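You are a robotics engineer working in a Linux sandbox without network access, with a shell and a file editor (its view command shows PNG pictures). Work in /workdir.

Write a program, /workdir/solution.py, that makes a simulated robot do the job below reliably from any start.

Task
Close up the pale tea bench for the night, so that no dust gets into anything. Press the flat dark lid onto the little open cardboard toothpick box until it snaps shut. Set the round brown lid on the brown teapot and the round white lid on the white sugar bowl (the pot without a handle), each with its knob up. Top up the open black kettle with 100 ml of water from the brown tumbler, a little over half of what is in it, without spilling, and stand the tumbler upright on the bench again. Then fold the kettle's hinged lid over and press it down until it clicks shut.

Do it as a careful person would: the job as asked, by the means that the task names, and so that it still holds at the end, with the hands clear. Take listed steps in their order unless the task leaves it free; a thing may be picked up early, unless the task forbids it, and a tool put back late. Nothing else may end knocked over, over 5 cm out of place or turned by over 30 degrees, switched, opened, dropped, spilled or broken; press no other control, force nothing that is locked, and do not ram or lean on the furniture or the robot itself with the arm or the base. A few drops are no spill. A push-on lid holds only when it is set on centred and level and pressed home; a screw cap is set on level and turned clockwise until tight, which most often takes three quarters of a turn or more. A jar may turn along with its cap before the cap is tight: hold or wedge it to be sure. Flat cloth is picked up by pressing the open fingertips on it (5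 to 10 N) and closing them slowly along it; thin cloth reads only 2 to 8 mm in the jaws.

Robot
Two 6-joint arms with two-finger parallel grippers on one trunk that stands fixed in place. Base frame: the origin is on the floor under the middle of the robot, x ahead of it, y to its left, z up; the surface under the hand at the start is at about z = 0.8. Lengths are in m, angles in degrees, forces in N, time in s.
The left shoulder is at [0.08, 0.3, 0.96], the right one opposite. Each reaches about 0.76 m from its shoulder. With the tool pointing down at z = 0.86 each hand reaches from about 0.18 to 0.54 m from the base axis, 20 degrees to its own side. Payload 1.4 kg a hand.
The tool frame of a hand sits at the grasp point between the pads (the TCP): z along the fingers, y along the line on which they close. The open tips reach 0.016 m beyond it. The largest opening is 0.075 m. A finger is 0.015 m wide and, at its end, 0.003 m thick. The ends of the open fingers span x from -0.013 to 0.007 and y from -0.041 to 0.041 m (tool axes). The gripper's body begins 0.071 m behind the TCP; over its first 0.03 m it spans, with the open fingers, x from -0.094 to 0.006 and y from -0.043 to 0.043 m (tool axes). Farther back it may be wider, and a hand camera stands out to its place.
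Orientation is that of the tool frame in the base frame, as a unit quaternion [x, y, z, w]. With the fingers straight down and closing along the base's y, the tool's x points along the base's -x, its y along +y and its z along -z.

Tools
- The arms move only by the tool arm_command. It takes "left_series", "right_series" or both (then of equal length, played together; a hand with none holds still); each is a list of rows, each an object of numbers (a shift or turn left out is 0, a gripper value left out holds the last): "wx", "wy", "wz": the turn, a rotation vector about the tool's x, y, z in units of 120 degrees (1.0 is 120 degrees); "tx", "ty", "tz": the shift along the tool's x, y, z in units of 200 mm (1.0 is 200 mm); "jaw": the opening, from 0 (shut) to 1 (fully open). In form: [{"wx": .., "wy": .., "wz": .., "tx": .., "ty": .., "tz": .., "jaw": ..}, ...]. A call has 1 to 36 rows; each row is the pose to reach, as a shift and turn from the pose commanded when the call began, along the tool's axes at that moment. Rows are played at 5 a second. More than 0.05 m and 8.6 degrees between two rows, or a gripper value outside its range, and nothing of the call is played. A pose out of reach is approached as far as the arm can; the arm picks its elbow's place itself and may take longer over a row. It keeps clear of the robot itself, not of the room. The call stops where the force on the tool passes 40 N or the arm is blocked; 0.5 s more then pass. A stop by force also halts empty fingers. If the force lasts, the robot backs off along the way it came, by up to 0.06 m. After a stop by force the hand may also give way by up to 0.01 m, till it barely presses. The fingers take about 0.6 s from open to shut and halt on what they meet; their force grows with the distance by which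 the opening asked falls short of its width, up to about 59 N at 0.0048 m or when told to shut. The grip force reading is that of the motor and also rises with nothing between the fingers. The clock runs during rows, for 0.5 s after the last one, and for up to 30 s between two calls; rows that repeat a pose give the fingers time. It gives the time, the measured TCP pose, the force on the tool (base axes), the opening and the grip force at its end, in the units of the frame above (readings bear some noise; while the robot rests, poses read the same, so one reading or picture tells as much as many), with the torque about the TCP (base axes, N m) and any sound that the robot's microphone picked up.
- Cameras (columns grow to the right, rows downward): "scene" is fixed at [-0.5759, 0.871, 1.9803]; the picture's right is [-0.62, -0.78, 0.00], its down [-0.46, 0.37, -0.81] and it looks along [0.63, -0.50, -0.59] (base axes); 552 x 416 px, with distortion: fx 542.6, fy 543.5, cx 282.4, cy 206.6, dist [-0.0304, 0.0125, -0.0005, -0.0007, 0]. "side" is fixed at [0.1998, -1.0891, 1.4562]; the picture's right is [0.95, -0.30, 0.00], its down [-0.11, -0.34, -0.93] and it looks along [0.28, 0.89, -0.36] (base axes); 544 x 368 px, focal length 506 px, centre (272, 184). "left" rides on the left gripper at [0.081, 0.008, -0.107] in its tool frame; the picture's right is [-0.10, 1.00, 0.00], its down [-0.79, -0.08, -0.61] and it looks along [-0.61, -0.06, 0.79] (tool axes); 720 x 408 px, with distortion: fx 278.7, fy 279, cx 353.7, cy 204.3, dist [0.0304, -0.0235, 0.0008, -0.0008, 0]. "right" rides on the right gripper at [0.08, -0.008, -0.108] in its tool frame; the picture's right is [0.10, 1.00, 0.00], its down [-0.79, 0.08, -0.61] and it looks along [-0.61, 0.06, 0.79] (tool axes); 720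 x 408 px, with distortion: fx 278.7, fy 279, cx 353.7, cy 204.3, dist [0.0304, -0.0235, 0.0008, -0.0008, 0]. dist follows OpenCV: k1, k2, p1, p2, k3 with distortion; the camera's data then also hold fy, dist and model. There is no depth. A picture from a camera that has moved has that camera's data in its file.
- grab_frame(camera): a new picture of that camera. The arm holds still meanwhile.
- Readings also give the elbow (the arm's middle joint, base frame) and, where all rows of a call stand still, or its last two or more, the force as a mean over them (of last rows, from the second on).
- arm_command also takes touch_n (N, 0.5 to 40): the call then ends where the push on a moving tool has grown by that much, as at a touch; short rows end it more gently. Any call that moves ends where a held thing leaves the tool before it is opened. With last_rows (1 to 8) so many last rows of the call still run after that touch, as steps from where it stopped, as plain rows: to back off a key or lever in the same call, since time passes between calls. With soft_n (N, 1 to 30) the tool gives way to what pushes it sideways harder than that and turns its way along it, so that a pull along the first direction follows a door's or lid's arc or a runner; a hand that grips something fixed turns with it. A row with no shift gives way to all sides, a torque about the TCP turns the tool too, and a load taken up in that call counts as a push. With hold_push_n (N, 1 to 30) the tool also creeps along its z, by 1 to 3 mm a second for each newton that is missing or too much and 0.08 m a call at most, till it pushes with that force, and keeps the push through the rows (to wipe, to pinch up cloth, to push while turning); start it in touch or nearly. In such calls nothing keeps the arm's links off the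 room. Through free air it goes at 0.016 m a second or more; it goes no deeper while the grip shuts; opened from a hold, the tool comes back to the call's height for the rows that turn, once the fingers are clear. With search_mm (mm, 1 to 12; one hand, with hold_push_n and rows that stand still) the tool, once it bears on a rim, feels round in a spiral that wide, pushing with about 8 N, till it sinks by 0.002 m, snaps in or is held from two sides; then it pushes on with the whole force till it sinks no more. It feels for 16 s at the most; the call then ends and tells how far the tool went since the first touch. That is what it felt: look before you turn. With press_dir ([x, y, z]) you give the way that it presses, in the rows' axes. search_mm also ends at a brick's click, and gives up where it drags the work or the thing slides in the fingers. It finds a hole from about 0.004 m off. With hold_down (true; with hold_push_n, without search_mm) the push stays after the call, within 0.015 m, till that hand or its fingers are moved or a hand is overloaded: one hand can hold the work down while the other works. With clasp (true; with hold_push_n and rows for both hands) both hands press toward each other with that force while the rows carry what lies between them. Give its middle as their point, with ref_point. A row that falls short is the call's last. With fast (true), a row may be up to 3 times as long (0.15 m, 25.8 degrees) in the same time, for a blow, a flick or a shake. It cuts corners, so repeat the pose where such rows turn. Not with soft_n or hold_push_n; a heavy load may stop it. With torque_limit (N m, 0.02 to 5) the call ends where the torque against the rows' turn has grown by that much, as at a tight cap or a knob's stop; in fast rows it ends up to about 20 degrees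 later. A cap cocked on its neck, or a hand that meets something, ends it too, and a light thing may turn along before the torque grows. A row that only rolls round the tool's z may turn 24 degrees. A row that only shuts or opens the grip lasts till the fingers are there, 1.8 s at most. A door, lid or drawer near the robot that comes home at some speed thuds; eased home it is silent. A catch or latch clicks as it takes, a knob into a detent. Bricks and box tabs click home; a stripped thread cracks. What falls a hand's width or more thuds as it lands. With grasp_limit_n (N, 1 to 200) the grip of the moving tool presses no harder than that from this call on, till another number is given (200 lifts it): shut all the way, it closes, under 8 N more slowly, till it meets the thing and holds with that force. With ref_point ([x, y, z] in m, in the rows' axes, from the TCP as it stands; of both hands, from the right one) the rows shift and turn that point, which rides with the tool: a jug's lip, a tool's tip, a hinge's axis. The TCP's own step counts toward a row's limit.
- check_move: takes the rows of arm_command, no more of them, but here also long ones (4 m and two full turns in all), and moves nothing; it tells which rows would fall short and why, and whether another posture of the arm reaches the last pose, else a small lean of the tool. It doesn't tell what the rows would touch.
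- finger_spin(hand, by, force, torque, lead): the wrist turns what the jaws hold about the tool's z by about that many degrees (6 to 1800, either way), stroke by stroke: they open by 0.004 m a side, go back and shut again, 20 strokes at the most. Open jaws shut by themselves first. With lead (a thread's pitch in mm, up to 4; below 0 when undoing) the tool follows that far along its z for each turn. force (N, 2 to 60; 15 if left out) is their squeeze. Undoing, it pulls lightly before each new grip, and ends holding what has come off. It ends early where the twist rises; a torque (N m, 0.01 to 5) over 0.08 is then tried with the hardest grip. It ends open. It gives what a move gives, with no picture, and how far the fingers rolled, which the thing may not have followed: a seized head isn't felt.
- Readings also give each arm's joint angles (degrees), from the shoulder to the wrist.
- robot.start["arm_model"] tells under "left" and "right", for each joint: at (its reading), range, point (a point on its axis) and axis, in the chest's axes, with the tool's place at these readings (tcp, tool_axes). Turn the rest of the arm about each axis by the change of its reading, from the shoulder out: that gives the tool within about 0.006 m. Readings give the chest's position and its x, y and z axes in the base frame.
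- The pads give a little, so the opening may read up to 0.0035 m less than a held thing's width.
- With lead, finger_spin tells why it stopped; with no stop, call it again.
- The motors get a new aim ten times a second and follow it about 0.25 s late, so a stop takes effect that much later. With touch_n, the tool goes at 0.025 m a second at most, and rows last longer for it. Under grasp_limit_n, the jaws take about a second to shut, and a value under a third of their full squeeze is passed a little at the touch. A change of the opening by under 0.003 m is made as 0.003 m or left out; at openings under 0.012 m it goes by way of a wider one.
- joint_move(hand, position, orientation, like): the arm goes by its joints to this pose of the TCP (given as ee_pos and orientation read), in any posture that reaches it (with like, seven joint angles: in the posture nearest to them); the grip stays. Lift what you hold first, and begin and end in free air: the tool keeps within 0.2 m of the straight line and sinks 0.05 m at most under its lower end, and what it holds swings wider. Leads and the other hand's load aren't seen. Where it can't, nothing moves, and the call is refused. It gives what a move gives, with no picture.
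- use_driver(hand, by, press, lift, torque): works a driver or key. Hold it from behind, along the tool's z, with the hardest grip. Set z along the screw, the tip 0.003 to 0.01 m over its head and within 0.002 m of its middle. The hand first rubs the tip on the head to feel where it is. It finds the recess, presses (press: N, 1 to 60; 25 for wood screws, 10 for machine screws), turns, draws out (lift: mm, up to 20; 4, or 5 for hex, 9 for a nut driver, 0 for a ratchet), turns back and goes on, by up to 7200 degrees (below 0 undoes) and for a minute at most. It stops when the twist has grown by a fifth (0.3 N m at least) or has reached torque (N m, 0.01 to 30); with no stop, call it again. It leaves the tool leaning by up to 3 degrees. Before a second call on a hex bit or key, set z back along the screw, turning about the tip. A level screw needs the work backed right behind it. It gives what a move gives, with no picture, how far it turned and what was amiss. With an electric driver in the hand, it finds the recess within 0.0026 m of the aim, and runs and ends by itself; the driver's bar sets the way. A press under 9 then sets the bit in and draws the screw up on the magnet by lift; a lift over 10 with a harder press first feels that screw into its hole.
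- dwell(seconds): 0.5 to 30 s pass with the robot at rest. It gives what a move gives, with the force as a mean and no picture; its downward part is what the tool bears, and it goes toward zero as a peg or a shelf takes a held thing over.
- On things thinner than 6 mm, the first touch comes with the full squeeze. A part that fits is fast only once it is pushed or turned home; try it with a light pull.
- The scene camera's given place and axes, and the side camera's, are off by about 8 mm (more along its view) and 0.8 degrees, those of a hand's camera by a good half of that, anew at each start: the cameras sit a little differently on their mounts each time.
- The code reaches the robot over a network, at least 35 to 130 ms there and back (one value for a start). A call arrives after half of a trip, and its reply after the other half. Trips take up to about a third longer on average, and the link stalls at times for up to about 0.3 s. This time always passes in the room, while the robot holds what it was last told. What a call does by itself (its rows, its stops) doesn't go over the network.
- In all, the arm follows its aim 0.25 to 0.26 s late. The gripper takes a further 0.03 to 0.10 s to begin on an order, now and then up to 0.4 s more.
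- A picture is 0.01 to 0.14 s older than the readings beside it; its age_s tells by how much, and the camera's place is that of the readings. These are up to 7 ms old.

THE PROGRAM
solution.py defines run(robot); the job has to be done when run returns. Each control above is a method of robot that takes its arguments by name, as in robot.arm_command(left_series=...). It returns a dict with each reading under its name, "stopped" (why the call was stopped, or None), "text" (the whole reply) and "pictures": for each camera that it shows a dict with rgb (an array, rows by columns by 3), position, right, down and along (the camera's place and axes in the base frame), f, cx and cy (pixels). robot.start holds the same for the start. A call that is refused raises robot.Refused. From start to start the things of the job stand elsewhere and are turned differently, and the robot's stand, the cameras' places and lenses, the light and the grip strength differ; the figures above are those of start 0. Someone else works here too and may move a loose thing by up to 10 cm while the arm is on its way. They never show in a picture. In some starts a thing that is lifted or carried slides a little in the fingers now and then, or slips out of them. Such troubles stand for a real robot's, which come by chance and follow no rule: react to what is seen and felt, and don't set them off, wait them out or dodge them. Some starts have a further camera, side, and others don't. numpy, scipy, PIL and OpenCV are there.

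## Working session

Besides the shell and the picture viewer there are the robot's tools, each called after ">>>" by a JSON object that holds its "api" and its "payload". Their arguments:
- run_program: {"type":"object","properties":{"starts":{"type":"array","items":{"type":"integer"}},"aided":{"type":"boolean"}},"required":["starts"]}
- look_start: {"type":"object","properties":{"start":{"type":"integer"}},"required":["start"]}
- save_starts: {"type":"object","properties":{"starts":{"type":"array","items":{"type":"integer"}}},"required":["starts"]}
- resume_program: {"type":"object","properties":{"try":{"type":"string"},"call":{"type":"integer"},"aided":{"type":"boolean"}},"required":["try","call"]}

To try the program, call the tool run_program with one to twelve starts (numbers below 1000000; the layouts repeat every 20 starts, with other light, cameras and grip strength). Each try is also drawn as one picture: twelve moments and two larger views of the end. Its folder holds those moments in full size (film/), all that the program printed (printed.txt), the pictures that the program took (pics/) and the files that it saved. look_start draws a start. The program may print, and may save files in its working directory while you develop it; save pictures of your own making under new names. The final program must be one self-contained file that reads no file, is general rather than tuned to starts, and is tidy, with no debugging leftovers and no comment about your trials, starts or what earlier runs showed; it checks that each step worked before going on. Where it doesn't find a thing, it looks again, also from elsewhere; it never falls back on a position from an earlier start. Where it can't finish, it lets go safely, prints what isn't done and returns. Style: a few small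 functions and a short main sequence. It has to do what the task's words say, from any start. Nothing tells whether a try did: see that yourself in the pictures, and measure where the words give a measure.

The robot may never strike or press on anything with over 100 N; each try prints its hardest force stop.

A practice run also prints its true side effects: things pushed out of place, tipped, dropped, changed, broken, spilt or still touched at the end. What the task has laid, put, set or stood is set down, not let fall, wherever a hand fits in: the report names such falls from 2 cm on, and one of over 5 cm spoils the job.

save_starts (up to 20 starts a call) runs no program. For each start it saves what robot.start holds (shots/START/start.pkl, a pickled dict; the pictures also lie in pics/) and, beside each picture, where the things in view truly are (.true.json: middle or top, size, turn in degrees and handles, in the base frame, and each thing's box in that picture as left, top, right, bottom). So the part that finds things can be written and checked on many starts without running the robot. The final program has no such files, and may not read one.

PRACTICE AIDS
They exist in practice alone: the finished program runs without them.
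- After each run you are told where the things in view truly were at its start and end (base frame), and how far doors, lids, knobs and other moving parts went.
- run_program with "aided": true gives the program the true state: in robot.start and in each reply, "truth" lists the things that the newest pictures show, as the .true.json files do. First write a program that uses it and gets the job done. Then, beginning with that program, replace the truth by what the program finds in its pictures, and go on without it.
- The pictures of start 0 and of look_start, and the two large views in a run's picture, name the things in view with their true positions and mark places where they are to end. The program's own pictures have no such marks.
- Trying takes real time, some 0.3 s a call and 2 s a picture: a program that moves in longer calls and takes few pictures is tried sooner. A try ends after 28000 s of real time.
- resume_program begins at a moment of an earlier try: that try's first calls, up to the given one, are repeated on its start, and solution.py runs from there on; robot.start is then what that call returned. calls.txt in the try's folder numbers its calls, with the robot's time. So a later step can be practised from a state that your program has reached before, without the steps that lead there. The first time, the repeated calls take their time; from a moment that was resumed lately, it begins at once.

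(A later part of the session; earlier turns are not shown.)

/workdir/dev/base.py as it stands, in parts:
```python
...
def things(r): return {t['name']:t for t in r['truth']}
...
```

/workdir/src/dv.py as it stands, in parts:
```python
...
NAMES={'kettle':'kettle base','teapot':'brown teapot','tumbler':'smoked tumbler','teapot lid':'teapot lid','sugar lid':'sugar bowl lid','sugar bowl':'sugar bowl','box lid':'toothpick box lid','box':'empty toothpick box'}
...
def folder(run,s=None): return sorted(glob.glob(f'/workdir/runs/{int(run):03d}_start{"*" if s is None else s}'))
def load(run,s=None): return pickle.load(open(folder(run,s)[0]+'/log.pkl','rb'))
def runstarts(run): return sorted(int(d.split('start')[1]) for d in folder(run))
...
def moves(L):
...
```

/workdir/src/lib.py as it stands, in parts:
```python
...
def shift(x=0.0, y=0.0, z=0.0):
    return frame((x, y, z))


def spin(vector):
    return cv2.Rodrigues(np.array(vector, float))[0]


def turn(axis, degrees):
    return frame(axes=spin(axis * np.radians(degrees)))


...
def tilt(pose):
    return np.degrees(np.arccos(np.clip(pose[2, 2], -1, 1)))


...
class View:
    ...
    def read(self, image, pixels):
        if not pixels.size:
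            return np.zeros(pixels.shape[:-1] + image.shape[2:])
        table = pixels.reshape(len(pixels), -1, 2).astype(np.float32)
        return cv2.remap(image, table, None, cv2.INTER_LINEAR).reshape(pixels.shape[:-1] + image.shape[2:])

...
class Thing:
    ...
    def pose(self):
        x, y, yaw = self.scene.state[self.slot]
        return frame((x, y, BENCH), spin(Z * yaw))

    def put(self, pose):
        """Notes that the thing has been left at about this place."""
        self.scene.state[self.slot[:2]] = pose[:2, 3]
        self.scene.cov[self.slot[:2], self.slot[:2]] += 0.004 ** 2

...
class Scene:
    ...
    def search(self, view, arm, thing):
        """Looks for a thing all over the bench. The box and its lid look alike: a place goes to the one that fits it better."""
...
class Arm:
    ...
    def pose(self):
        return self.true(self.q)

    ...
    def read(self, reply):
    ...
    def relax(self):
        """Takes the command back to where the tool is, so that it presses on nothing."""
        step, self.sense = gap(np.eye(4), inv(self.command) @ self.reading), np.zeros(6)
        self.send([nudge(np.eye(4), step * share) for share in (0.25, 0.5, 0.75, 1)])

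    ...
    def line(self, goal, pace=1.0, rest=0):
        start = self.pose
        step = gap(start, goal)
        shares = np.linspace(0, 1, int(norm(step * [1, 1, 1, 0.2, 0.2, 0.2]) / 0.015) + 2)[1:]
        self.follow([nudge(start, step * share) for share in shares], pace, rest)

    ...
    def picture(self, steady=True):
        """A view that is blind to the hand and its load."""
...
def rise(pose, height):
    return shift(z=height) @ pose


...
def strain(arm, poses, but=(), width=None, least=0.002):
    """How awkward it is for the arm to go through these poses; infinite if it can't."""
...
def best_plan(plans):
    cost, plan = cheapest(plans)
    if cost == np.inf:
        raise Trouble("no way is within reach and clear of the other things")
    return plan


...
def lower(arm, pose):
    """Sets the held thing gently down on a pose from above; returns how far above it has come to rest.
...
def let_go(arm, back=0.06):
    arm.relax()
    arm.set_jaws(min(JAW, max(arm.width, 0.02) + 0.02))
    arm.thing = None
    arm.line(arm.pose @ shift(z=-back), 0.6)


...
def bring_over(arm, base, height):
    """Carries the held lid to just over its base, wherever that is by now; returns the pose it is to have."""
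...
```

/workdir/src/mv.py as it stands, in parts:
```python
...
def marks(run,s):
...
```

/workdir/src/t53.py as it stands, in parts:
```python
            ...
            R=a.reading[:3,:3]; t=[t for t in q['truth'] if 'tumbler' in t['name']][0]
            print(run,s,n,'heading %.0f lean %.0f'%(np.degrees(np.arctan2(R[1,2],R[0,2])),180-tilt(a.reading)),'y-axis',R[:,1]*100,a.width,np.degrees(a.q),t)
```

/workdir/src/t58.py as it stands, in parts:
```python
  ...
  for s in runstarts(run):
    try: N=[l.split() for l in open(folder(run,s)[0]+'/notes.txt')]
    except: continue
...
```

View /workdir/view/a.png

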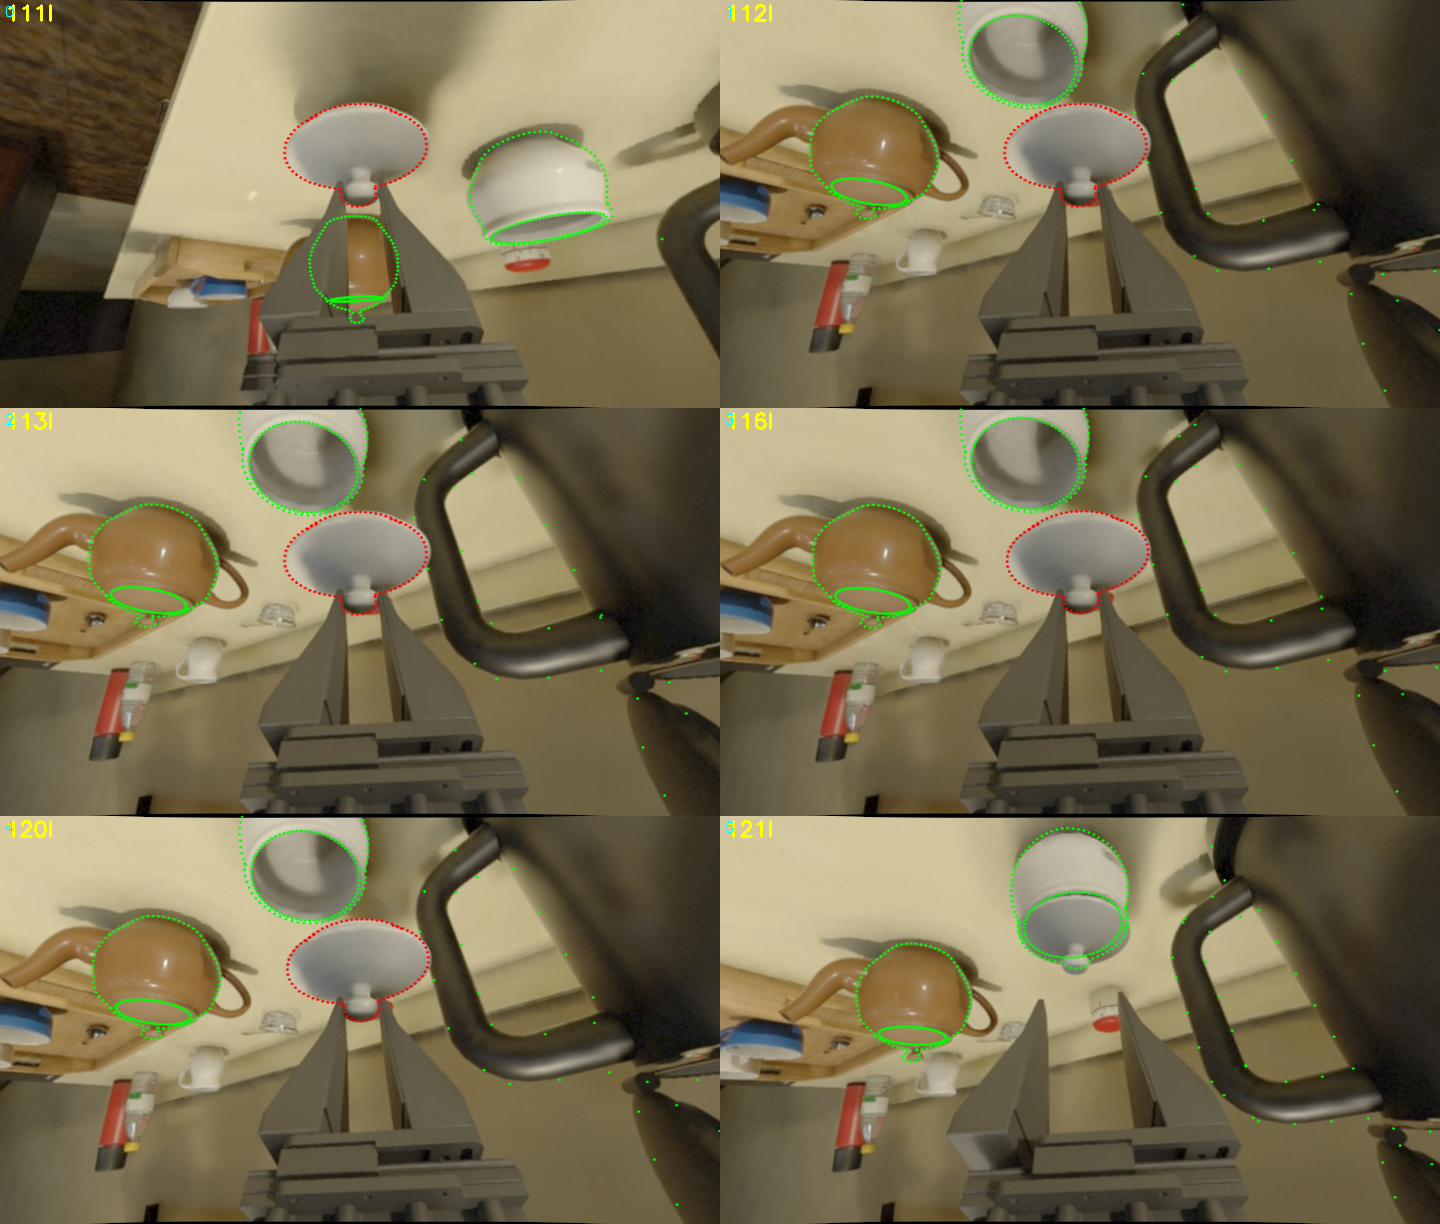

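```bash
cd /workdir/src; export OMP_NUM_THREADS=1; cat > x15.py <<'EOF'
def rel():
    l,b=TRUTH[LID],TRUTH[POT]; return (np.array(l['centre'])-b['centre'])*1000, l['tilt'], np.array(b['centre'][:2])*1000
def feel(arm):
    arm.relax()
    r=arm.read(arm.robot.arm_command(**{arm.side+'_series':[{}]*4},hold_push_n=PUSH,search_mm=MM,press_dir=list(map(float,-arm.pose[2,:3]))))
    arm.command,arm.sense=arm.reading,np.zeros(6)
    return r
def experiment(robot,sc,arm):
    pot=sc.things[NAME]
    for k,off in enumerate(OFFS):
        if k:
            arm.line(rise(arm.pose,.03)); pose=shift(*np.array(off)/1000)@bring_over(arm,pot,H); h=lower(arm,pose)
        else: pose=pot.pose@shift(z=H); h=(arm.pose@arm.held)[2,3]-pose[2,3]
        print('landed %.1f'%(h*1000),*rel()); t=ROBOT.t
        r=feel(arm); print('   felt %.1f'%(((arm.pose@arm.held)[2,3]-pose[2,3])*1000),*rel(),'%.0fs'%(ROBOT.t-t),r['stopped'],[l[:200] for l in r['text'].splitlines() if not l.startswith(('left_','right_','chest','time','truth'))])
    let_go(arm); print(*rel())
EOF
python3 mkx.py 47 44 113 x15.py "LID,POT,NAME,H='sugar bowl lid','sugar bowl','sugar bowl',.058" "PUSH,MM=4,5" "OFFS=[(0,0),(0,0),(-3,0),(0,3),(5,-2),(2,-6)]"
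```

```text
(no output)
```

>>> {"api": "resume_program", "payload": {"try": "047_start44", "call": 459, "aided": true}}

```text
start 44: the program crashed; ended at 782 s after 0 calls; force stops 0; side effects: pick box on the floor; pick box was pushed out of place; sugar bowl lid is still touched; pick box was dropped, not set down; picture: runs/048_start44/film.png
truly, at the start (base frame, m): empty toothpick box middle [0.449, 0.226, 0.81], turned -134.0 degrees; teapot lid middle [0.353, -0.185, 0.816], turned 88.0 degrees; brown teapot middle [0.526, -0.181, 0.847], turned 11.0 degrees; sugar bowl lid middle [0.39, -0.014, 0.818], turned -153.0 degrees; sugar bowl middle [0.53, 0.03, 0.832], turned 90.0 degrees; smoked tumbler middle [0.53, 0.38, 0.865], turned 90.0 degrees; kettle middle [0.59, 0.187, 0.914], turned -90.0 degrees; tea bench top [0.53, -0.05, 0.8], turned 90.0 degrees; kettle lid middle [0.591, 0.165, 1.072], turned to 82.0 degrees (shut 0.0, open 82.0); toothpick box lid middle [0.38, 0.28, 0.804], turned 90.0 degrees; white guest towel middle [0.424, 0.44, 0.812], its own corners [[0.478, 0.378, 0.803], [0.481, 0.383, 0.809], [0.503, 0.397, 0.807], [0.479, 0.376, 0.819]], 29% lying open; blue teacup middle [0.45, -0.45, 0.836], turned -140.0 degrees; kettle switch middle [0.493, 0.163, 0.838], turned to 0.0 degrees (shut 0.0, open 14.0); kettle base middle [0.59, 0.218, 0.811], turned -90.0 degrees; tea tray middle [0.49, -0.54, 0.825], turned 90.0 degrees; teaspoon middle [0.56, -0.55, 0.816], turned 95.0 degrees
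truly, at the end (base frame, m): empty toothpick box middle [0.237, 0.158, 0.01], turned -162.0 degrees; teapot lid middle [0.531, -0.179, 0.903], turned 148.0 degrees; brown teapot middle [0.526, -0.181, 0.847], turned 11.0 degrees; sugar bowl lid middle [0.529, 0.032, 0.883], turned -138.0 degrees; sugar bowl middle [0.53, 0.03, 0.832], turned 90.0 degrees; smoked tumbler middle [0.53, 0.38, 0.865], turned 90.0 degrees; kettle middle [0.59, 0.187, 0.914], turned -90.0 degrees; tea bench top [0.53, -0.05, 0.8], turned 90.0 degrees; kettle lid middle [0.591, 0.165, 1.072], turned to 82.0 degrees (shut 0.0, open 82.0); kettle switch middle [0.493, 0.163, 0.838], turned to 0.0 degrees (shut 0.0, open 14.0); kettle base middle [0.59, 0.218, 0.811], turned -90.0 degrees; dial middle [0.77, -0.06, 0.848], turned to 0.0 degrees (shut 0.0, open 355.0); steeping timer middle [0.77, -0.06, 0.817], turned -90.0 degrees; toothpick box lid middle [0.38, 0.281, 0.804], turned 90.0 degrees; blue teacup middle [0.45, -0.45, 0.836], turned -140.0 degrees; tea strainer middle [0.76, -0.3, 0.824], turned 98.0 degrees
truly, parts that move: kettle lid turns from 0 (shut) to 82 (open) degrees: 82 at the start, 82 to 82 on the way, 82 at the end; kettle switch turns from 0 (shut) to 14 (open) degrees: 0 at the start, 0 to 0 on the way, 0 at the end; towel warmer switch turns from -7 (shut) to 7 (open) degrees: -7 at the start, -7 to -7 on the way, -7 at the end; dial turns from 0 (shut) to 355 (open) degrees: 0 at the start, 0 to 0 on the way, 0 at the end
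Traceback (most recent call last):
  File "solution.py", line 1373, in run
    try: _run(ROBOT)
         ~~~~^^^^^^^
  File "solution.py", line 1391, in _run
    def _run(robot): experiment(robot,*restore(robot))
                     ~~~~~~~~~~^^^^^^^^^^^^^^^^^^^^^^^
  File "solution.py", line 1405, in experiment
    print('landed %.1f'%(h*1000),*rel()); t=ROBOT.t
                                  ~~~^^
  File "solution.py", line 1393, in rel
    l,b=TRUTH[LID],TRUTH[POT]; return (np.array(l['centre'])-b['centre'])*1000, l['tilt'], np.array(b['centre'][:2])*1000
        ~~~~~^^^^^
KeyError: 'sugar bowl lid'
```

```bash
cd /workdir/src; export OMP_NUM_THREADS=1; sed -i 's/^    pot=sc.things\[NAME\]/    pot=sc.things[NAME]; arm.picture()/' x15.py
python3 mkx.py 47 44 113 x15.py "LID,POT,NAME,H='sugar bowl lid','sugar bowl','sugar bowl',.058" "PUSH,MM=4,5" "OFFS=[(0,0),(0,0),(-3,0),(0,3),(5,-2),(2,-6)]"
```

```text
(no output)
```

>>> {"api": "resume_program", "payload": {"try": "047_start44", "call": 459, "aided": true}}

```text
start 44: the program ran to its end; ended at 1091 s after 176 calls; force stops 0; side effects: pick box on the floor; pick box was pushed out of place; sugar bowl was pushed out of place; pick box was dropped, not set down; picture: runs/049_start44/film.png
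truly, at the start (base frame, m): empty toothpick box middle [0.449, 0.226, 0.81], turned -134.0 degrees; teapot lid middle [0.353, -0.185, 0.816], turned 88.0 degrees; brown teapot middle [0.526, -0.181, 0.847], turned 11.0 degrees; sugar bowl lid middle [0.39, -0.014, 0.818], turned -153.0 degrees; sugar bowl middle [0.53, 0.03, 0.832], turned 90.0 degrees; smoked tumbler middle [0.53, 0.38, 0.865], turned 90.0 degrees; kettle middle [0.59, 0.187, 0.914], turned -90.0 degrees; tea bench top [0.53, -0.05, 0.8], turned 90.0 degrees; kettle lid middle [0.591, 0.165, 1.072], turned to 82.0 degrees (shut 0.0, open 82.0); toothpick box lid middle [0.38, 0.28, 0.804], turned 90.0 degrees; white guest towel middle [0.424, 0.44, 0.812], its own corners [[0.478, 0.378, 0.803], [0.481, 0.383, 0.809], [0.503, 0.397, 0.807], [0.479, 0.376, 0.819]], 29% lying open; blue teacup middle [0.45, -0.45, 0.836], turned -140.0 degrees; kettle switch middle [0.493, 0.163, 0.838], turned to 0.0 degrees (shut 0.0, open 14.0); kettle base middle [0.59, 0.218, 0.811], turned -90.0 degrees; tea tray middle [0.49, -0.54, 0.825], turned 90.0 degrees; teaspoon middle [0.56, -0.55, 0.816], turned 95.0 degrees
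truly, at the end (base frame, m): teapot lid middle [0.531, -0.179, 0.903], turned 148.0 degrees; brown teapot middle [0.526, -0.181, 0.847], turned 11.0 degrees; sugar bowl lid middle [0.439, 0.065, 0.876], turned -155.0 degrees; sugar bowl middle [0.44, 0.065, 0.832], turned 92.0 degrees; smoked tumbler middle [0.53, 0.38, 0.865], turned 90.0 degrees; kettle middle [0.59, 0.187, 0.914], turned -90.0 degrees; tea bench top [0.53, -0.05, 0.8], turned 90.0 degrees; kettle lid middle [0.591, 0.165, 1.072], turned to 82.0 degrees (shut 0.0, open 82.0); kettle switch middle [0.493, 0.163, 0.838], turned to 0.0 degrees (shut 0.0, open 14.0); toothpick box lid middle [0.38, 0.281, 0.804], turned 90.0 degrees; kettle base middle [0.59, 0.218, 0.811], turned -90.0 degrees; blue teacup middle [0.45, -0.45, 0.836], turned -140.0 degrees; white guest towel middle [0.424, 0.44, 0.812], its own corners [[0.478, 0.378, 0.803], [0.481, 0.383, 0.809], [0.503, 0.397, 0.807], [0.479, 0.376, 0.819]], 29% lying open; tea tray middle [0.49, -0.54, 0.825], turned 90.0 degrees; dial middle [0.77, -0.06, 0.848], turned to 0.0 degrees (shut 0.0, open 355.0); steeping timer middle [0.77, -0.06, 0.817], turned -90.0 degrees
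truly, parts that move: kettle lid turns from 0 (shut) to 82 (open) degrees: 82 at the start, 82 to 82 on the way, 82 at the end; kettle switch turns from 0 (shut) to 14 (open) degrees: 0 at the start, 0 to 0 on the way, 0 at the end; dial turns from 0 (shut) to 355 (open) degrees: 0 at the start, 0 to 0 on the way, 0 at the end
landed 4.7 [-1.  2. 51.] 1 [530.  30.]
   felt -0.6 [ 1. -1. 45.] 1 [530.  30.] 4s stopped in row 4 (left hand): it sank and bears again, or is held from two sides; the commanded pose is now the measured one ["left joints allow a turn about the tool's z of: [120.0, -120.0]", 'the left tool went since the first touch: [0.0021, -0.0026, -0.0056]', 'stopped in row 4 (left hand): it sank and bears again, or is held from two sides; the commanded pose is now the measured one']
landed 1.9 [-1.  2. 49.] 5 [530.  30.]
   felt -2.4 [ 4. -2. 44.] 4 [534.  27.] 20s None ["left joints allow a turn about the tool's z of: [120.0, -110.0]", 'the left tool went since the first touch: [0.0033, -0.0031, -0.0002]']
landed 4.6 [-5.  3. 51.] 1 [531.  28.]
   felt 0.9 [-1.  1. 48.] 10 [528.  28.] 18s None ["left joints allow a turn about the tool's z of: [120.0, -110.0]", 'the left tool went since the first touch: [0.0024, -0.0024, -0.0026]']
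landed 4.4 [-4.  5. 51.] 0 [528.  29.]
   felt 2.9 [-4.  7. 49.] 3 [525.  29.] 18s None ["left joints allow a turn about the tool's z of: [120.0, -110.0]", 'the left tool went since the first touch: [-0.0039, 0.0007, -0.0005]']
landed -0.7 [ 1.  1. 43.] 1 [489.  39.]
   felt -2.4 [ 1.  0. 44.] 0 [484.  38.] 19s None ["left joints allow a turn about the tool's z of: [120.0, -110.0]", 'the left tool went since the first touch: [-0.0024, -0.0014, -0.0005]']
landed 5.0 [ 2. -6. 50.] 0 [439.  66.]
   felt 3.3 [ 2. -5. 47.] 7 [441.  63.] 18s None ["left joints allow a turn about the tool's z of: [90.0, -140.0]", 'the left tool went since the first touch: [0.0039, -0.0009, -0.0007]']
[-1.  0. 44.] 0 [440.  65.]
```

```bash
cd /workdir/src; export OMP_NUM_THREADS=1; cat > t60.py <<'EOF'
"true relative pose in a resumed run: t60.py run start from to lid base"
import pickle,glob,sys,numpy as np
from dv import NAMES,load
run,s,i,j,ln,bn=sys.argv[1:7]; T={}; n=0
for name,kw,q in load(run,s)[1:]:
    if name=='mark': continue
    n+=1
    for t in q.get('truth',[]) or []: T[t['name']]=t
    if name=='arm_command' and int(i)<=n<=int(j):
        l,b=T[NAMES[ln]],T[NAMES[bn]]; x=[k for k in kw if k.endswith('series')][0][:-7]
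        print(n,(np.array(l['centre'])-b['centre'])*1000,l['tilt'],'base',np.array(b['centre'])*1000,b['tilt'],np.array(q[x+'_ee_pos'])*1000,q[x+'_ft_force'],[k for k in kw if not k.endswith('series')])
EOF
python3 t60.py 49 44 85 150 "sugar lid" "sugar bowl"
```

```text
86 [-235.  258.  165.] 33 base [489.  38. 832.] 0 [ 260.5  296.5 1014. ] [0.9, -1.1, -2.7] []
89 [ 8. 80. 80.] 6 base [489.  38. 832.] 0 [494.7 119.2 925.3] [-6.0, 2.6, -0.7] []
90 [13. 76. 86.] 7 base [489.  38. 832.] 0 [499.  114.8 931.3] [2.7, -1.0, -0.5] []
93 [-250.  115.  187.] 27 base [489.  38. 832.] 0 [ 245.4  153.2 1036.8] [3.1, -0.9, 0.4] []
96 [-238.  261.  168.] 34 base [489.  38. 832.] 0 [ 258.4  299.8 1016.7] [1.4, -1.0, -0.3] []
97 [-238.  261.  168.] 34 base [489.  38. 832.] 0 [ 246.3 -146.1 1040.8] [0.4, -0.5, -0.1] []
100 [-238.  261.  167.] 34 base [489.  38. 832.] 0 [ 257.6 -299.6 1020.5] [2.7, 0.2, 1.2] []
101 [-187.  151.  264.] 25 base [489.  38. 832.] 0 [ 307.4  189.7 1112.8] [-1.9, 1.0, -3.6] []
104 [-187.  151.  264.] 25 base [489.  38. 832.] 0 [ 307.8 -183.7 1121.2] [-1.4, -1.5, -1.0] []
107 [-237.  262.  171.] 33 base [489.  38. 832.] 0 [ 258.9  300.6 1019.7] [0.9, -1.0, 0.0] []
108 [-237.  262.  171.] 33 base [489.  38. 832.] 0 [ 258.7 -303.1 1021.8] [2.3, 0.9, 1.5] []
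111 [-36.  58.  87.] 5 base [489.  38. 832.] 0 [450.2  98.7 932.5] [0.8, 0.0, 2.5] []
112 [-37.  55.  95.] 7 base [489.  38. 832.] 0 [449.4  95.9 940. ] [3.7, -1.6, -0.7] []
117 [ 0.  1. 81.] 7 base [489.  38. 832.] 0 [486.1  41.4 926. ] [-3.4, 2.4, -0.6] []
118 [-1.  0. 73.] 8 base [489.  38. 832.] 0 [486.1  42.2 917.6] [-2.6, 0.3, 0.4] []
119 [ 1.  2. 63.] 7 base [489.  38. 832.] 0 [487.6  44.5 907.4] [-0.4, 0.2, 1.4] []
120 [ 1.  2. 59.] 7 base [489.  38. 832.] 0 [487.6  43.9 904.3] [-0.1, -0.1, 1.9] []
121 [ 0.  3. 54.] 7 base [489.  38. 832.] 0 [487.2  45.4 898.7] [-0.2, 0.7, 1.9] []
122 [ 0.  2. 50.] 7 base [489.  38. 832.] 0 [486.8  43.  894.5] [0.1, 0.5, 1.1] []
123 [ 1.  1. 49.] 8 base [489.  38. 832.] 0 [487.2  41.5 894. ] [1.3, -1.0, 2.7] []
124 [ 0.  1. 49.] 7 base [489.  38. 832.] 0 [486.1  41.9 893.4] [-3.3, 3.9, -1.1] []
125 [ 1.  0. 49.] 8 base [489.  38. 832.] 0 [488.1  42.5 893.4] [0.2, 0.0, 3.2] []
126 [ 1.  1. 49.] 7 base [489.  38. 832.] 0 [488.4  43.4 893.8] [-1.1, -0.3, -2.1] []
127 [-1.  2. 48.] 7 base [489.  39. 832.] 0 [486.4  45.2 893.5] [-0.4, -0.7, -2.2] []
128 [-1.  2. 48.] 6 base [489.  39. 832.] 0 [486.3  44.9 892.5] [1.0, -0.3, 4.1] []
129 [ 0.  1. 45.] 2 base [489.  39. 832.] 0 [488.5  43.4 889.2] [-2.4, 1.6, 3.4] []
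130 [ 1.  1. 43.] 1 base [489.  39. 833.] 0 [488.3  41.9 888.3] [-1.7, 1.0, 3.3] []
131 [-1.  1. 43.] 0 base [489.  39. 833.] 0 [484.5  41.  887.1] [3.5, -1.0, 4.4] []
132 [ 1.  0. 44.] 0 base [484.  38. 832.] 0 [482.1  39.6 886.7] [4.6, -0.2, 6.1] ['hold_push_n', 'search_mm', 'press_dir']
133 [-1.  1. 43.] 0 base [476.  43. 833.] 0 [472.2  45.4 888.9] [2.3, -0.4, -1.9] []
136 [-23.  16.  68.] 1 base [439.  66. 832.] 0 [414.8  84.3 913.2] [5.1, -2.8, -1.4] []
137 [-11.   8.  80.] 4 base [439.  66. 832.] 0 [427.6  78.1 925.2] [3.2, -2.1, -0.2] []
138 [-7.  7. 83.] 5 base [439.  66. 832.] 0 [430.9  78.  928.3] [-1.0, -1.9, -2.2] []
141 [-198.   84.  187.] 30 base [439.  66. 832.] 0 [ 247.   150.8 1035.6] [0.6, -0.8, -1.4] []
144 [-189.  236.  169.] 36 base [439.  66. 832.] 0 [ 257.5  302.2 1017.3] [-2.5, -1.2, -1.8] []
145 [-189.  236.  169.] 36 base [439.  66. 832.] 0 [ 243.5 -143.8 1035.4] [-1.8, -2.4, -2.6] []
148 [-189.  236.  169.] 36 base [439.  66. 832.] 0 [ 259.4 -300.  1024.3] [2.7, 0.1, 2.8] []
```

```bash
cd /workdir/src; export OMP_NUM_THREADS=1; cat > x16.py <<'EOF'
def rel():
    l,b=TRUTH[LID],TRUTH[POT]; return (np.array(l['centre'])-b['centre'])*1000-[0,0,Z0], l['tilt']
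def slip_in(arm,pose):
    facing=np.degrees(np.arctan2(*(inv(pose)@arm.pose)[1::-1,1]))+90
    way=lambda heading:[pose@turn(Z,heading)@shift(x/1000,0,z/1000)@turn(Y,slant)@turn(Z,-heading) for x,z,slant in DIP]
    first,*rest=best_plan((strain(arm,[p@inv(arm.held) for p in way(h)],[POTT]),way(h)) for h in (facing,facing+180))
    h=lower(arm,first); o=['%.1f'%(h*1000),*rel()]
    for p in rest:
        arm.line(p@inv(arm.held),.3,rest=1); o+=['|',*rel(),'s%.0f'%(arm.slack*1000)]
    print('   ',*o)
    return (arm.pose@arm.held)[2,3]-pose[2,3]
def experiment(robot,sc,arm):
    global POTT
    POTT=pot=sc.things[NAME]; arm.picture()
    for k,off in enumerate(OFFS):
        arm.relax(); arm.line(rise(arm.pose,.03)); pose=shift(*np.array(off)/1000)@bring_over(arm,pot,H); b=np.array(TRUTH[POT]['centre'])
        h=slip_in(arm,pose); pot.put(arm.pose@arm.held)
        print(off,'h %.1f'%(h*1000),*rel(),'moved',(TRUTH[POT]['centre']-b)*1000)
    let_go(arm); print(*rel())
EOF
python3 mkx.py 47 44 113 x16.py "LID,POT,NAME,H,Z0='sugar bowl lid','sugar bowl','sugar bowl',.058,44" "DIP=[(-4,5,8),(4,1,8),(4,-2,0)]" "OFFS=[(0,0),(0,0),(-3,0),(0,3),(5,-2),(2,-6),(4,2),(-2,-4),(0,0),(-2,2)]"
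```

```text
(no output)
```

>>> {"api": "resume_program", "payload": {"try": "047_start44", "call": 459, "aided": true}}

```text
start 44: the program ran to its end; ended at 1046 s after 243 calls; force stops 0; side effects: pick box on the floor; pick box was pushed out of place; pick box was dropped, not set down; picture: runs/050_start44/film.png
truly, at the start (base frame, m): empty toothpick box middle [0.449, 0.226, 0.81], turned -134.0 degrees; teapot lid middle [0.353, -0.185, 0.816], turned 88.0 degrees; brown teapot middle [0.526, -0.181, 0.847], turned 11.0 degrees; sugar bowl lid middle [0.39, -0.014, 0.818], turned -153.0 degrees; sugar bowl middle [0.53, 0.03, 0.832], turned 90.0 degrees; smoked tumbler middle [0.53, 0.38, 0.865], turned 90.0 degrees; kettle middle [0.59, 0.187, 0.914], turned -90.0 degrees; tea bench top [0.53, -0.05, 0.8], turned 90.0 degrees; kettle lid middle [0.591, 0.165, 1.072], turned to 82.0 degrees (shut 0.0, open 82.0); toothpick box lid middle [0.38, 0.28, 0.804], turned 90.0 degrees; white guest towel middle [0.424, 0.44, 0.812], its own corners [[0.478, 0.378, 0.803], [0.481, 0.383, 0.809], [0.503, 0.397, 0.807], [0.479, 0.376, 0.819]], 29% lying open; blue teacup middle [0.45, -0.45, 0.836], turned -140.0 degrees; kettle switch middle [0.493, 0.163, 0.838], turned to 0.0 degrees (shut 0.0, open 14.0); kettle base middle [0.59, 0.218, 0.811], turned -90.0 degrees; tea tray middle [0.49, -0.54, 0.825], turned 90.0 degrees; teaspoon middle [0.56, -0.55, 0.816], turned 95.0 degrees
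truly, at the end (base frame, m): teapot lid middle [0.531, -0.179, 0.903], turned 148.0 degrees; brown teapot middle [0.526, -0.181, 0.847], turned 11.0 degrees; sugar bowl lid middle [0.522, 0.038, 0.881], turned -137.0 degrees; sugar bowl middle [0.524, 0.037, 0.832], turned 89.0 degrees; smoked tumbler middle [0.53, 0.38, 0.865], turned 90.0 degrees; kettle middle [0.59, 0.187, 0.914], turned -90.0 degrees; tea bench top [0.53, -0.05, 0.8], turned 90.0 degrees; kettle lid middle [0.591, 0.165, 1.072], turned to 82.0 degrees (shut 0.0, open 82.0); kettle switch middle [0.493, 0.163, 0.838], turned to 0.0 degrees (shut 0.0, open 14.0); kettle base middle [0.59, 0.218, 0.811], turned -90.0 degrees; toothpick box lid middle [0.38, 0.281, 0.804], turned 90.0 degrees; blue teacup middle [0.45, -0.45, 0.836], turned -140.0 degrees; dial middle [0.77, -0.06, 0.848], turned to 0.0 degrees (shut 0.0, open 355.0); steeping timer middle [0.77, -0.06, 0.817], turned -90.0 degrees; tea tray middle [0.49, -0.54, 0.825], turned 90.0 degrees; white guest towel middle [0.424, 0.44, 0.812], its own corners [[0.478, 0.378, 0.803], [0.481, 0.383, 0.809], [0.503, 0.397, 0.807], [0.479, 0.376, 0.819]], 29% lying open
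truly, parts that move: kettle lid turns from 0 (shut) to 82 (open) degrees: 82 at the start, 82 to 82 on the way, 82 at the end; kettle switch turns from 0 (shut) to 14 (open) degrees: 0 at the start, 0 to 0 on the way, 0 at the end; dial turns from 0 (shut) to 355 (open) degrees: 0 at the start, 0 to 0 on the way, 0 at the end
    -3.2 [ 1. -1.  4.] 7 | [-5.  3.  0.] 7 s3 | [-1.  0.  1.] 2 s-4
(0, 0) h -1.2 [-1.  0.  1.] 2 moved [-2.  2.  0.]
    -3.0 [1. 0. 5.] 7 | [-5.  2. -1.] 6 s3 | [-1.  0.  2.] 2 s-4
(0, 0) h -1.2 [-1.  0.  2.] 2 moved [-2.  1.  0.]
    -3.2 [-3.  2.  3.] 6 | [-6.  2.  0.] 6 s5 | [-1.  0.  2.] 3 s-2
(-3, 0) h -0.5 [-1.  0.  2.] 3 moved [-8.  6.  0.]
    0.8 [0. 4. 9.] 4 | [-1.  5.  8.] 5 s-5 | [1. 3. 6.] 4 s-16
(0, 3) h 3.3 [1. 3. 6.] 4 moved [0. 0. 1.]
    -2.7 [4. 1. 5.] 6 | [-3.  2.  1.] 5 s3 | [-1.  0.  2.] 4 s-3
(5, -2) h -1.6 [-1.  0.  2.] 4 moved [-1.  2.  0.]
    -3.3 [ 1. -4.  4.] 10 | [ 3. -4.  6.] 12 s-2 | [ 1. -2.  1.] 3 s5
(2, -6) h -1.8 [ 1. -2.  1.] 3 moved [ 0. -2.  1.]
    -3.3 [2. 1. 5.] 10 | [3. 0. 5.] 10 s-8 | [ 2. -1. -1.] 3 s-0
(4, 2) h -2.1 [ 2. -1. -1.] 3 moved [2. 0. 2.]
    -3.2 [ 1. -3.  3.] 7 | [ 1. -4.  3.] 8 s-8 | [-1. -2.  0.] 1 s-1
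(-2, -4) h -1.5 [-1. -2.  0.] 1 moved [ 0. -1.  1.]
    -2.8 [-2.  2.  5.] 7 | [-1.  1.  4.] 8 s-7 | [ 3. -3.  2.] 6 s-3
(0, 0) h 1.0 [ 3. -3.  2.] 6 moved [1. 0. 1.]
    -1.8 [-2.  1.  4.] 9 | [-1.  1.  4.] 9 s-7 | [-2.  1.  5.] 8 s-5
(-2, 2) h 2.8 [-2.  1.  5.] 8 moved [ 8. -3.  0.]
[-2.  1.  5.] 8
```

```bash
cd /workdir/src; export OMP_NUM_THREADS=1; cat > t61.py <<'EOF'
"round lids: true minus estimated lid-in-pot offset at the end of lower, in (radial, side, z) of the camera's heading"
from mv import *
import re
rows=[]
for run in sys.argv[1:]:
  for s in runstarts(run):
    try: N=[l for l in open(folder(run,s)[0]+'/notes.txt')]
    except: continue
    H={}; pot=None
    for l in N:
        w=l.split()
        if len(w)>4 and w[3]=='confirm': pot=' '.join(w[4:w.index('True') if 'True' in w else w.index('False')])
        if len(w)>4 and w[3]=='lower' and pot in('teapot','sugar bowl'): H[int(w[0])]=(pot,np.array(re.search(r'\[(.*?)\]',l)[1].split(),float),int(w[2][1:]))
    if not H: continue
    M={}
    for n,sc,a,T in marks(run,s):
        for k,(pot,e,p) in H.items():
            if p==n: M[k]=(a.pose@a.mount,sc.things[pot].pose,a.side,a.pose@a.held,sc.things['sugar lid' if pot[0]=='s' else 'teapot lid'],T[NAMES[pot]],T[NAMES['sugar lid' if pot[0]=='s' else 'teapot lid']])
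    T={}
    for n,a,kw,q in moves(load(run,s)):
        for t in q.get('truth',[]) or []: T[t['name']]=t
        if n in H and n in M:
            pot,e,p=H[n]; cam,P,side,L,lid,b0,l0=M[n]; l,b=T[NAMES[lid.name]],T[NAMES[pot]]; c=np.array(b['centre'])
            c0=np.array(b0['centre'])
            if pot=='teapot': c0=c0+.003*np.array([np.cos(np.radians(b['yaw'])),np.sin(np.radians(b['yaw'])),0])
            d=(np.array(l['centre'])-c0)*1000-[0,0,44 if pot[0]=='s' else 56]
            est=e[:3]+np.cross(np.radians(e[3:]),[0,0,18])
            v=P[:3,3]+Z*(.065 if pot[0]=='s' else .093)-cam[:3,3]; vl=L[:3,3]-cam[:3,3]
            R=spin(-Z*np.arctan2(*(a.reading@a.mount)[1::-1,2])); 
            rows.append(np.r_[pot[0]=='s',R@(d-est),d[2]])
            print(run,s,pot[:3],side[0],'true',R@d,'bias',R@(d-est),'tilt',l['tilt'],'elev pot %.0f lid %.0f'%(np.degrees(np.arcsin(-v[2]/norm(v))),np.degrees(np.arcsin(-vl[2]/norm(vl)))),'lean %.0f'%(180-tilt(a.reading)),'pot moved',(c-b0['centre'])*1000)
A=np.array(rows)
for k in(0,1):
    B=A[A[:,0]==k][:,1:4]; print(k,len(B),B.mean(0),B.std(0),np.corrcoef(B.T)[0,2].round(2))
EOF
python3 t61.py 32 36 37 43 47
```

```text
32 8 tea r true [ 0.3 -1.4  0. ] bias [ 0.2 -1.9  0.3] tilt 0 elev pot 62 lid 61 lean 5 pot moved [0. 0. 0.]
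32 8 sug r true [0. 0. 0.] bias [-2.2  0.1 -0.1] tilt 1 elev pot 29 lid 25 lean 45 pot moved [0. 0. 0.]
32 11 tea r true [ 1.7 -0.1  0. ] bias [-0.8 -0.2  0.8] tilt 1 elev pot 39 lid 25 lean 44 pot moved [0. 0. 0.]
32 11 sug r true [0. 0. 0.] bias [-0.9 -0.8  0.9] tilt 0 elev pot 43 lid 34 lean 33 pot moved [0. 0. 0.]
32 12 tea r true [ 1.7 -1.3  0. ] bias [ 1.5 -1.5  2. ] tilt 0 elev pot 52 lid 49 lean 22 pot moved [0. 0. 0.]
32 12 sug r true [0.7 0.7 0. ] bias [-0.4  0.   1.7] tilt 0 elev pot 42 lid 38 lean 38 pot moved [0. 0. 1.]
32 13 tea r true [ 1.3 -1.5  0. ] bias [-0.1 -1.   1.4] tilt 1 elev pot 40 lid 29 lean 48 pot moved [0. 0. 0.]
32 13 sug r true [-1.1 -1.7  7. ] bias [-0.7 -2.5  1.8] tilt 1 elev pot 36 lid 31 lean 47 pot moved [0. 0. 1.]
32 13 sug r true [-1.1 -1.7  0. ] bias [-1.5 -2.2  0.7] tilt 0 elev pot 36 lid 30 lean 47 pot moved [ 0. -2.  1.]
32 15 tea r true [ 2.  -0.5  0. ] bias [ 1.1 -0.8 -0.3] tilt 0 elev pot 39 lid 26 lean 39 pot moved [0. 0. 0.]
32 15 sug r true [ 0.8 -0.5  0. ] bias [-0.8 -0.6  0.3] tilt 0 elev pot 36 lid 22 lean 46 pot moved [0. 0. 0.]
32 16 tea r true [ 3.2 -1.   0. ] bias [ 2.  -1.1  0.2] tilt 0 elev pot 48 lid 35 lean 31 pot moved [1. 0. 1.]
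32 16 sug r true [ 1.  -0.3  0. ] bias [ 0.1 -1.3 -0.4] tilt 1 elev pot 41 lid 37 lean 31 pot moved [0. 0. 0.]
36 0 tea r true [ 1.9 -0.5  0. ] bias [-0.1 -0.3  1.9] tilt 1 elev pot 50 lid 35 lean 34 pot moved [0. 0. 0.]
36 0 sug r true [ 1.3 -2.5  7. ] bias [-4.4 -2.3  0.6] tilt 1 elev pot 33 lid 27 lean 45 pot moved [0. 0. 0.]
36 0 sug r true [-1.9 -1.2  7. ] bias [-1.4 -0.8  2.2] tilt 1 elev pot 36 lid 28 lean 44 pot moved [0. 0. 1.]
36 0 sug r true [ 0.8 -0.5  0. ] bias [-1.6 -1.1  1.3] tilt 0 elev pot 36 lid 27 lean 46 pot moved [0. 0. 0.]
36 2 tea r true [ 0.9 -0.9  0. ] bias [ 0.5 -1.8  0.6] tilt 1 elev pot 47 lid 34 lean 30 pot moved [0. 0. 0.]
36 2 sug r true [-3.2 -0.1  6. ] bias [ 0.6 -2.3 -0.4] tilt 0 elev pot 25 lid 15 lean 49 pot moved [-1. -1.  1.]
36 2 sug r true [2.2 0.4 0. ] bias [-0.1 -0.  -1.2] tilt 1 elev pot 25 lid 15 lean 50 pot moved [1. 1. 1.]
36 12 tea r true [ 2.  -0.3  0. ] bias [ 1.3 -0.3  1.7] tilt 0 elev pot 52 lid 49 lean 22 pot moved [0. 0. 0.]
36 12 sug r true [-0.7  0.7  0. ] bias [-1.9  0.5  1.5] tilt 0 elev pot 41 lid 38 lean 38 pot moved [0. 0. 0.]
36 17 tea r true [ 2.7 -0.6  0. ] bias [ 1.5 -0.6 -1.1] tilt 0 elev pot 35 lid 24 lean 39 pot moved [0. 0. 1.]
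36 17 sug r true [ 0.9 -0.5  0. ] bias [-1.3 -0.2  0.2] tilt 0 elev pot 29 lid 20 lean 46 pot moved [0. 0. 0.]
36 18 tea r true [3.4 0.8 0. ] bias [ 0.8  0.8 -0.1] tilt 1 elev pot 39 lid 27 lean 42 pot moved [1. 0. 1.]
36 18 sug l true [0.3 1.4 0. ] bias [-2.1  0.7  2.1] tilt 0 elev pot 37 lid 26 lean 38 pot moved [0. 0. 0.]
36 19 tea r true [4.1 0.9 1. ] bias [1.  1.5 1.7] tilt 0 elev pot 38 lid 25 lean 44 pot moved [1. 1. 1.]
36 19 sug l true [-0.8 -0.6  1. ] bias [-1.7 -0.6  1.9] tilt 1 elev pot 31 lid 28 lean 42 pot moved [0. 0. 0.]
37 23 tea r true [ 2.  -2.2  0. ] bias [ 0.4 -2.2  0.3] tilt 0 elev pot 30 lid 19 lean 43 pot moved [0. 0. 0.]
37 23 sug r true [ 0.9 -0.3  0. ] bias [-1.3 -0.6  0.4] tilt 0 elev pot 25 lid 15 lean 48 pot moved [0. 0. 1.]
37 24 tea r true [0.2 0.4 0. ] bias [-0.3  0.3  0.9] tilt 0 elev pot 49 lid 35 lean 29 pot moved [0. 0. 0.]
37 24 sug l true [ 0.5 -0.9  0. ] bias [-1.1  0.3  1.4] tilt 0 elev pot 41 lid 37 lean 30 pot moved [0. 0. 0.]
37 25 tea r true [1.7 0.2 0. ] bias [0.7 0.  1.2] tilt 0 elev pot 48 lid 35 lean 34 pot moved [0. 0. 0.]
37 25 sug r true [0. 0. 0.] bias [-3.5  0.1  2.1] tilt 1 elev pot 42 lid 28 lean 45 pot moved [0. 0. 0.]
37 26 tea r true [ 1.1 -1.4  0. ] bias [-0.2 -1.   0.2] tilt 0 elev pot 33 lid 23 lean 42 pot moved [ 1. -1.  0.]
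37 26 sug r true [ 1.  -0.3  0. ] bias [-0.2 -1.  -0.2] tilt 0 elev pot 20 lid 14 lean 54 pot moved [0. 0. 0.]
37 27 tea r true [ 1.6 -1.2  0. ] bias [-0.3 -0.7  1. ] tilt 0 elev pot 49 lid 36 lean 32 pot moved [0. 0. 0.]
37 27 sug r true [ 0.9 -0.5  0. ] bias [ 0.3 -0.7 -0.2] tilt 1 elev pot 47 lid 36 lean 31 pot moved [0. 0. 0.]
37 28 tea r true [-0.6 -1.   0. ] bias [ 0.1 -1.3  0.4] tilt 0 elev pot 60 lid 62 lean 5 pot moved [0. 0. 0.]
37 28 sug r true [ 0.9 -0.5  0. ] bias [-1.5 -0.1  0.6] tilt 1 elev pot 30 lid 26 lean 46 pot moved [0. 0. 0.]
37 29 tea r true [2.1 0.6 0. ] bias [-1.   0.3  0.9] tilt 0 elev pot 39 lid 27 lean 45 pot moved [0. 0. 0.]
37 29 sug r true [1.4 0.3 0. ] bias [ 0.7 -1.4  1.9] tilt 0 elev pot 46 lid 35 lean 35 pot moved [0. 0. 1.]
37 30 tea r true [ 2.9 -1.4  0. ] bias [-0.1 -1.9 -0.2] tilt 1 elev pot 38 lid 26 lean 37 pot moved [ 0. -1.  1.]
37 30 sug r true [ 1.  -0.3  0. ] bias [-0.9 -0.9 -0.1] tilt 0 elev pot 41 lid 28 lean 38 pot moved [0. 0. 1.]
43 31 tea r true [ 1.6 -1.1  0. ] bias [-0.8 -0.5  0.2] tilt 1 elev pot 39 lid 28 lean 44 pot moved [0. 0. 0.]
43 31 sug r true [ 0.9 -0.3  0. ] bias [-1.1 -0.6  0.3] tilt 1 elev pot 41 lid 38 lean 34 pot moved [0. 0. 0.]
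43 32 tea r true [ 2.  -0.3  0. ] bias [ 0.9 -0.4  1.1] tilt 0 elev pot 52 lid 48 lean 22 pot moved [0. 0. 0.]
43 32 sug r true [-1.4  0.1  4. ] bias [-4.2  0.6  1.2] tilt 6 elev pot 40 lid 37 lean 38 pot moved [0. 0. 0.]
43 32 sug r true [2.1 0.6 0. ] bias [0.  0.4 1.4] tilt 0 elev pot 40 lid 37 lean 45 pot moved [1. 1. 1.]
43 33 tea r true [ 1.6 -0.5  0. ] bias [ 0.8 -0.4  0.3] tilt 2 elev pot 38 lid 26 lean 47 pot moved [0. 0. 0.]
43 33 sug r true [-0.3 -2.2  0. ] bias [ 0.4 -1.6  0.9] tilt 0 elev pot 40 lid 28 lean 47 pot moved [ 0. -1.  0.]
43 34 tea r true [-1.1  1.3  0. ] bias [-1.1  0.8  0.5] tilt 0 elev pot 48 lid 35 lean 28 pot moved [0. 0. 0.]
43 34 sug l true [ 0.8 -0.6  1. ] bias [-0.1 -1.1  1.1] tilt 1 elev pot 41 lid 36 lean 26 pot moved [0. 0. 0.]
43 35 tea r true [ 2.  -0.5  0. ] bias [ 1.1 -1.  -0.2] tilt 1 elev pot 36 lid 25 lean 39 pot moved [0. 0. 0.]
43 35 sug r true [ 2.2 -0.2  0. ] bias [-1.2 -0.  -0.5] tilt 1 elev pot 32 lid 20 lean 46 pot moved [1. 0. 1.]
43 36 tea r true [2.2 0.1 0. ] bias [-0.9 -0.2  1.6] tilt 1 elev pot 48 lid 33 lean 32 pot moved [0. 0. 0.]
43 36 sug r true [ 0.3 -1.4  0. ] bias [-1.9 -1.5  1.1] tilt 0 elev pot 38 lid 35 lean 32 pot moved [0. 0. 1.]
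43 37 tea r true [ 1.7 -0.3  0. ] bias [ 0.2  0.  -0.5] tilt 0 elev pot 40 lid 29 lean 39 pot moved [0. 0. 0.]
43 37 sug r true [ 0.9 -0.5  0. ] bias [-0.5 -0.1 -1.7] tilt 1 elev pot 35 lid 24 lean 46 pot moved [0. 0. 0.]
43 38 tea r true [ 1.9 -0.8  0. ] bias [-0.6  0.   0.9] tilt 0 elev pot 40 lid 28 lean 41 pot moved [0. 0. 0.]
43 38 sug l true [0.8 0.6 0. ] bias [-1.7  0.4  1.1] tilt 0 elev pot 37 lid 27 lean 38 pot moved [0. 0. 1.]
47 31 tea r true [ 1.6 -1.1  0. ] bias [ 0.6 -0.7  1.1] tilt 1 elev pot 40 lid 28 lean 43 pot moved [0. 0. 1.]
47 31 sug r true [-0.9  0.3  0. ] bias [-0.4 -0.8  1.2] tilt 1 elev pot 41 lid 38 lean 33 pot moved [0. 0. 0.]
47 36 tea r true [2.3 1.1 0. ] bias [-0.1 -0.   1. ] tilt 0 elev pot 48 lid 33 lean 31 pot moved [0. 0. 0.]
47 36 sug r true [ 0.8 -0.5  0. ] bias [-1.2 -1.7  0.5] tilt 0 elev pot 38 lid 34 lean 31 pot moved [0. 0. 0.]
47 39 tea r true [1.3 2.3 0. ] bias [-0.1  2.   1.8] tilt 0 elev pot 49 lid 36 lean 34 pot moved [0. 0. 0.]
47 39 sug l true [ 2.  -1.1  0. ] bias [ 0.3 -0.7 -0.2] tilt 0 elev pot 40 lid 26 lean 41 pot moved [0. 0. 1.]
47 40 tea r true [ 1.6 -1.5  0. ] bias [ 0.3 -2.5  1.8] tilt 0 elev pot 49 lid 34 lean 33 pot moved [0. 0. 0.]
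47 40 sug r true [-0.9 -2.9  7. ] bias [-2.1 -2.8  2. ] tilt 0 elev pot 41 lid 26 lean 44 pot moved [0. 0. 0.]
47 40 sug r true [-2.8 -2.3  7. ] bias [-3.6 -1.7  2.6] tilt 2 elev pot 37 lid 26 lean 45 pot moved [0. 0. 0.]
47 40 sug r true [-1.9 -1.2  7. ] bias [-3.6 -1.5  3.7] tilt 1 elev pot 37 lid 25 lean 46 pot moved [0. 0. 0.]
47 40 sug r true [-2.8 -0.6  0. ] bias [-2.8 -0.7  1.7] tilt 0 elev pot 36 lid 23 lean 46 pot moved [-2. -1.  0.]
47 42 tea r true [2.  2.1 0. ] bias [-0.5  1.   1.2] tilt 0 elev pot 49 lid 36 lean 30 pot moved [0. 0. 0.]
47 42 sug r true [ 0.7 -1.2  0. ] bias [-1.1 -1.5 -0.8] tilt 0 elev pot 29 lid 19 lean 51 pot moved [0. 0. 1.]
47 43 tea r true [ 3.  -2.4  0. ] bias [ 0.6 -2.  -0.2] tilt 0 elev pot 29 lid 20 lean 43 pot moved [ 1. -1.  1.]
47 43 sug r true [0. 0. 0.] bias [-1.2 -0.3 -0.6] tilt 1 elev pot 27 lid 16 lean 48 pot moved [0. 0. 0.]
47 44 tea r true [2.4 0.6 0. ] bias [-0.3  0.3  1. ] tilt 1 elev pot 48 lid 34 lean 30 pot moved [0. 0. 0.]
47 44 sug l true [-1.9  1.2  7. ] bias [-2.7  1.3  2.8] tilt 1 elev pot 49 lid 35 lean 30 pot moved [0. 0. 0.]
47 44 sug l true [-1.5  2.6  6. ] bias [-3.5  1.5  2.5] tilt 2 elev pot 49 lid 34 lean 30 pot moved [0. 0. 0.]
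47 44 sug l true [-0.2  2.2  6. ] bias [-3.7  0.6  3.7] tilt 3 elev pot 48 lid 34 lean 31 pot moved [0. 1. 1.]
47 45 tea r true [1.7 0.2 0. ] bias [0.  0.2 0.9] tilt 0 elev pot 46 lid 35 lean 33 pot moved [0. 0. 0.]
47 45 sug r true [ 1.1 -1.9  7. ] bias [-0.1 -1.7  0.9] tilt 1 elev pot 41 lid 27 lean 44 pot moved [0. 0. 0.]
47 45 sug r true [ 0.8 -0.5  1. ] bias [-0.4 -0.4  1.5] tilt 1 elev pot 39 lid 27 lean 45 pot moved [0. 0. 0.]
0 36 [ 0.2 -0.5  0.7] [0.8 1.  0.7] -0.18
1 47 [-1.4 -0.7  1. ] [1.3 1.  1.2] -0.54
```

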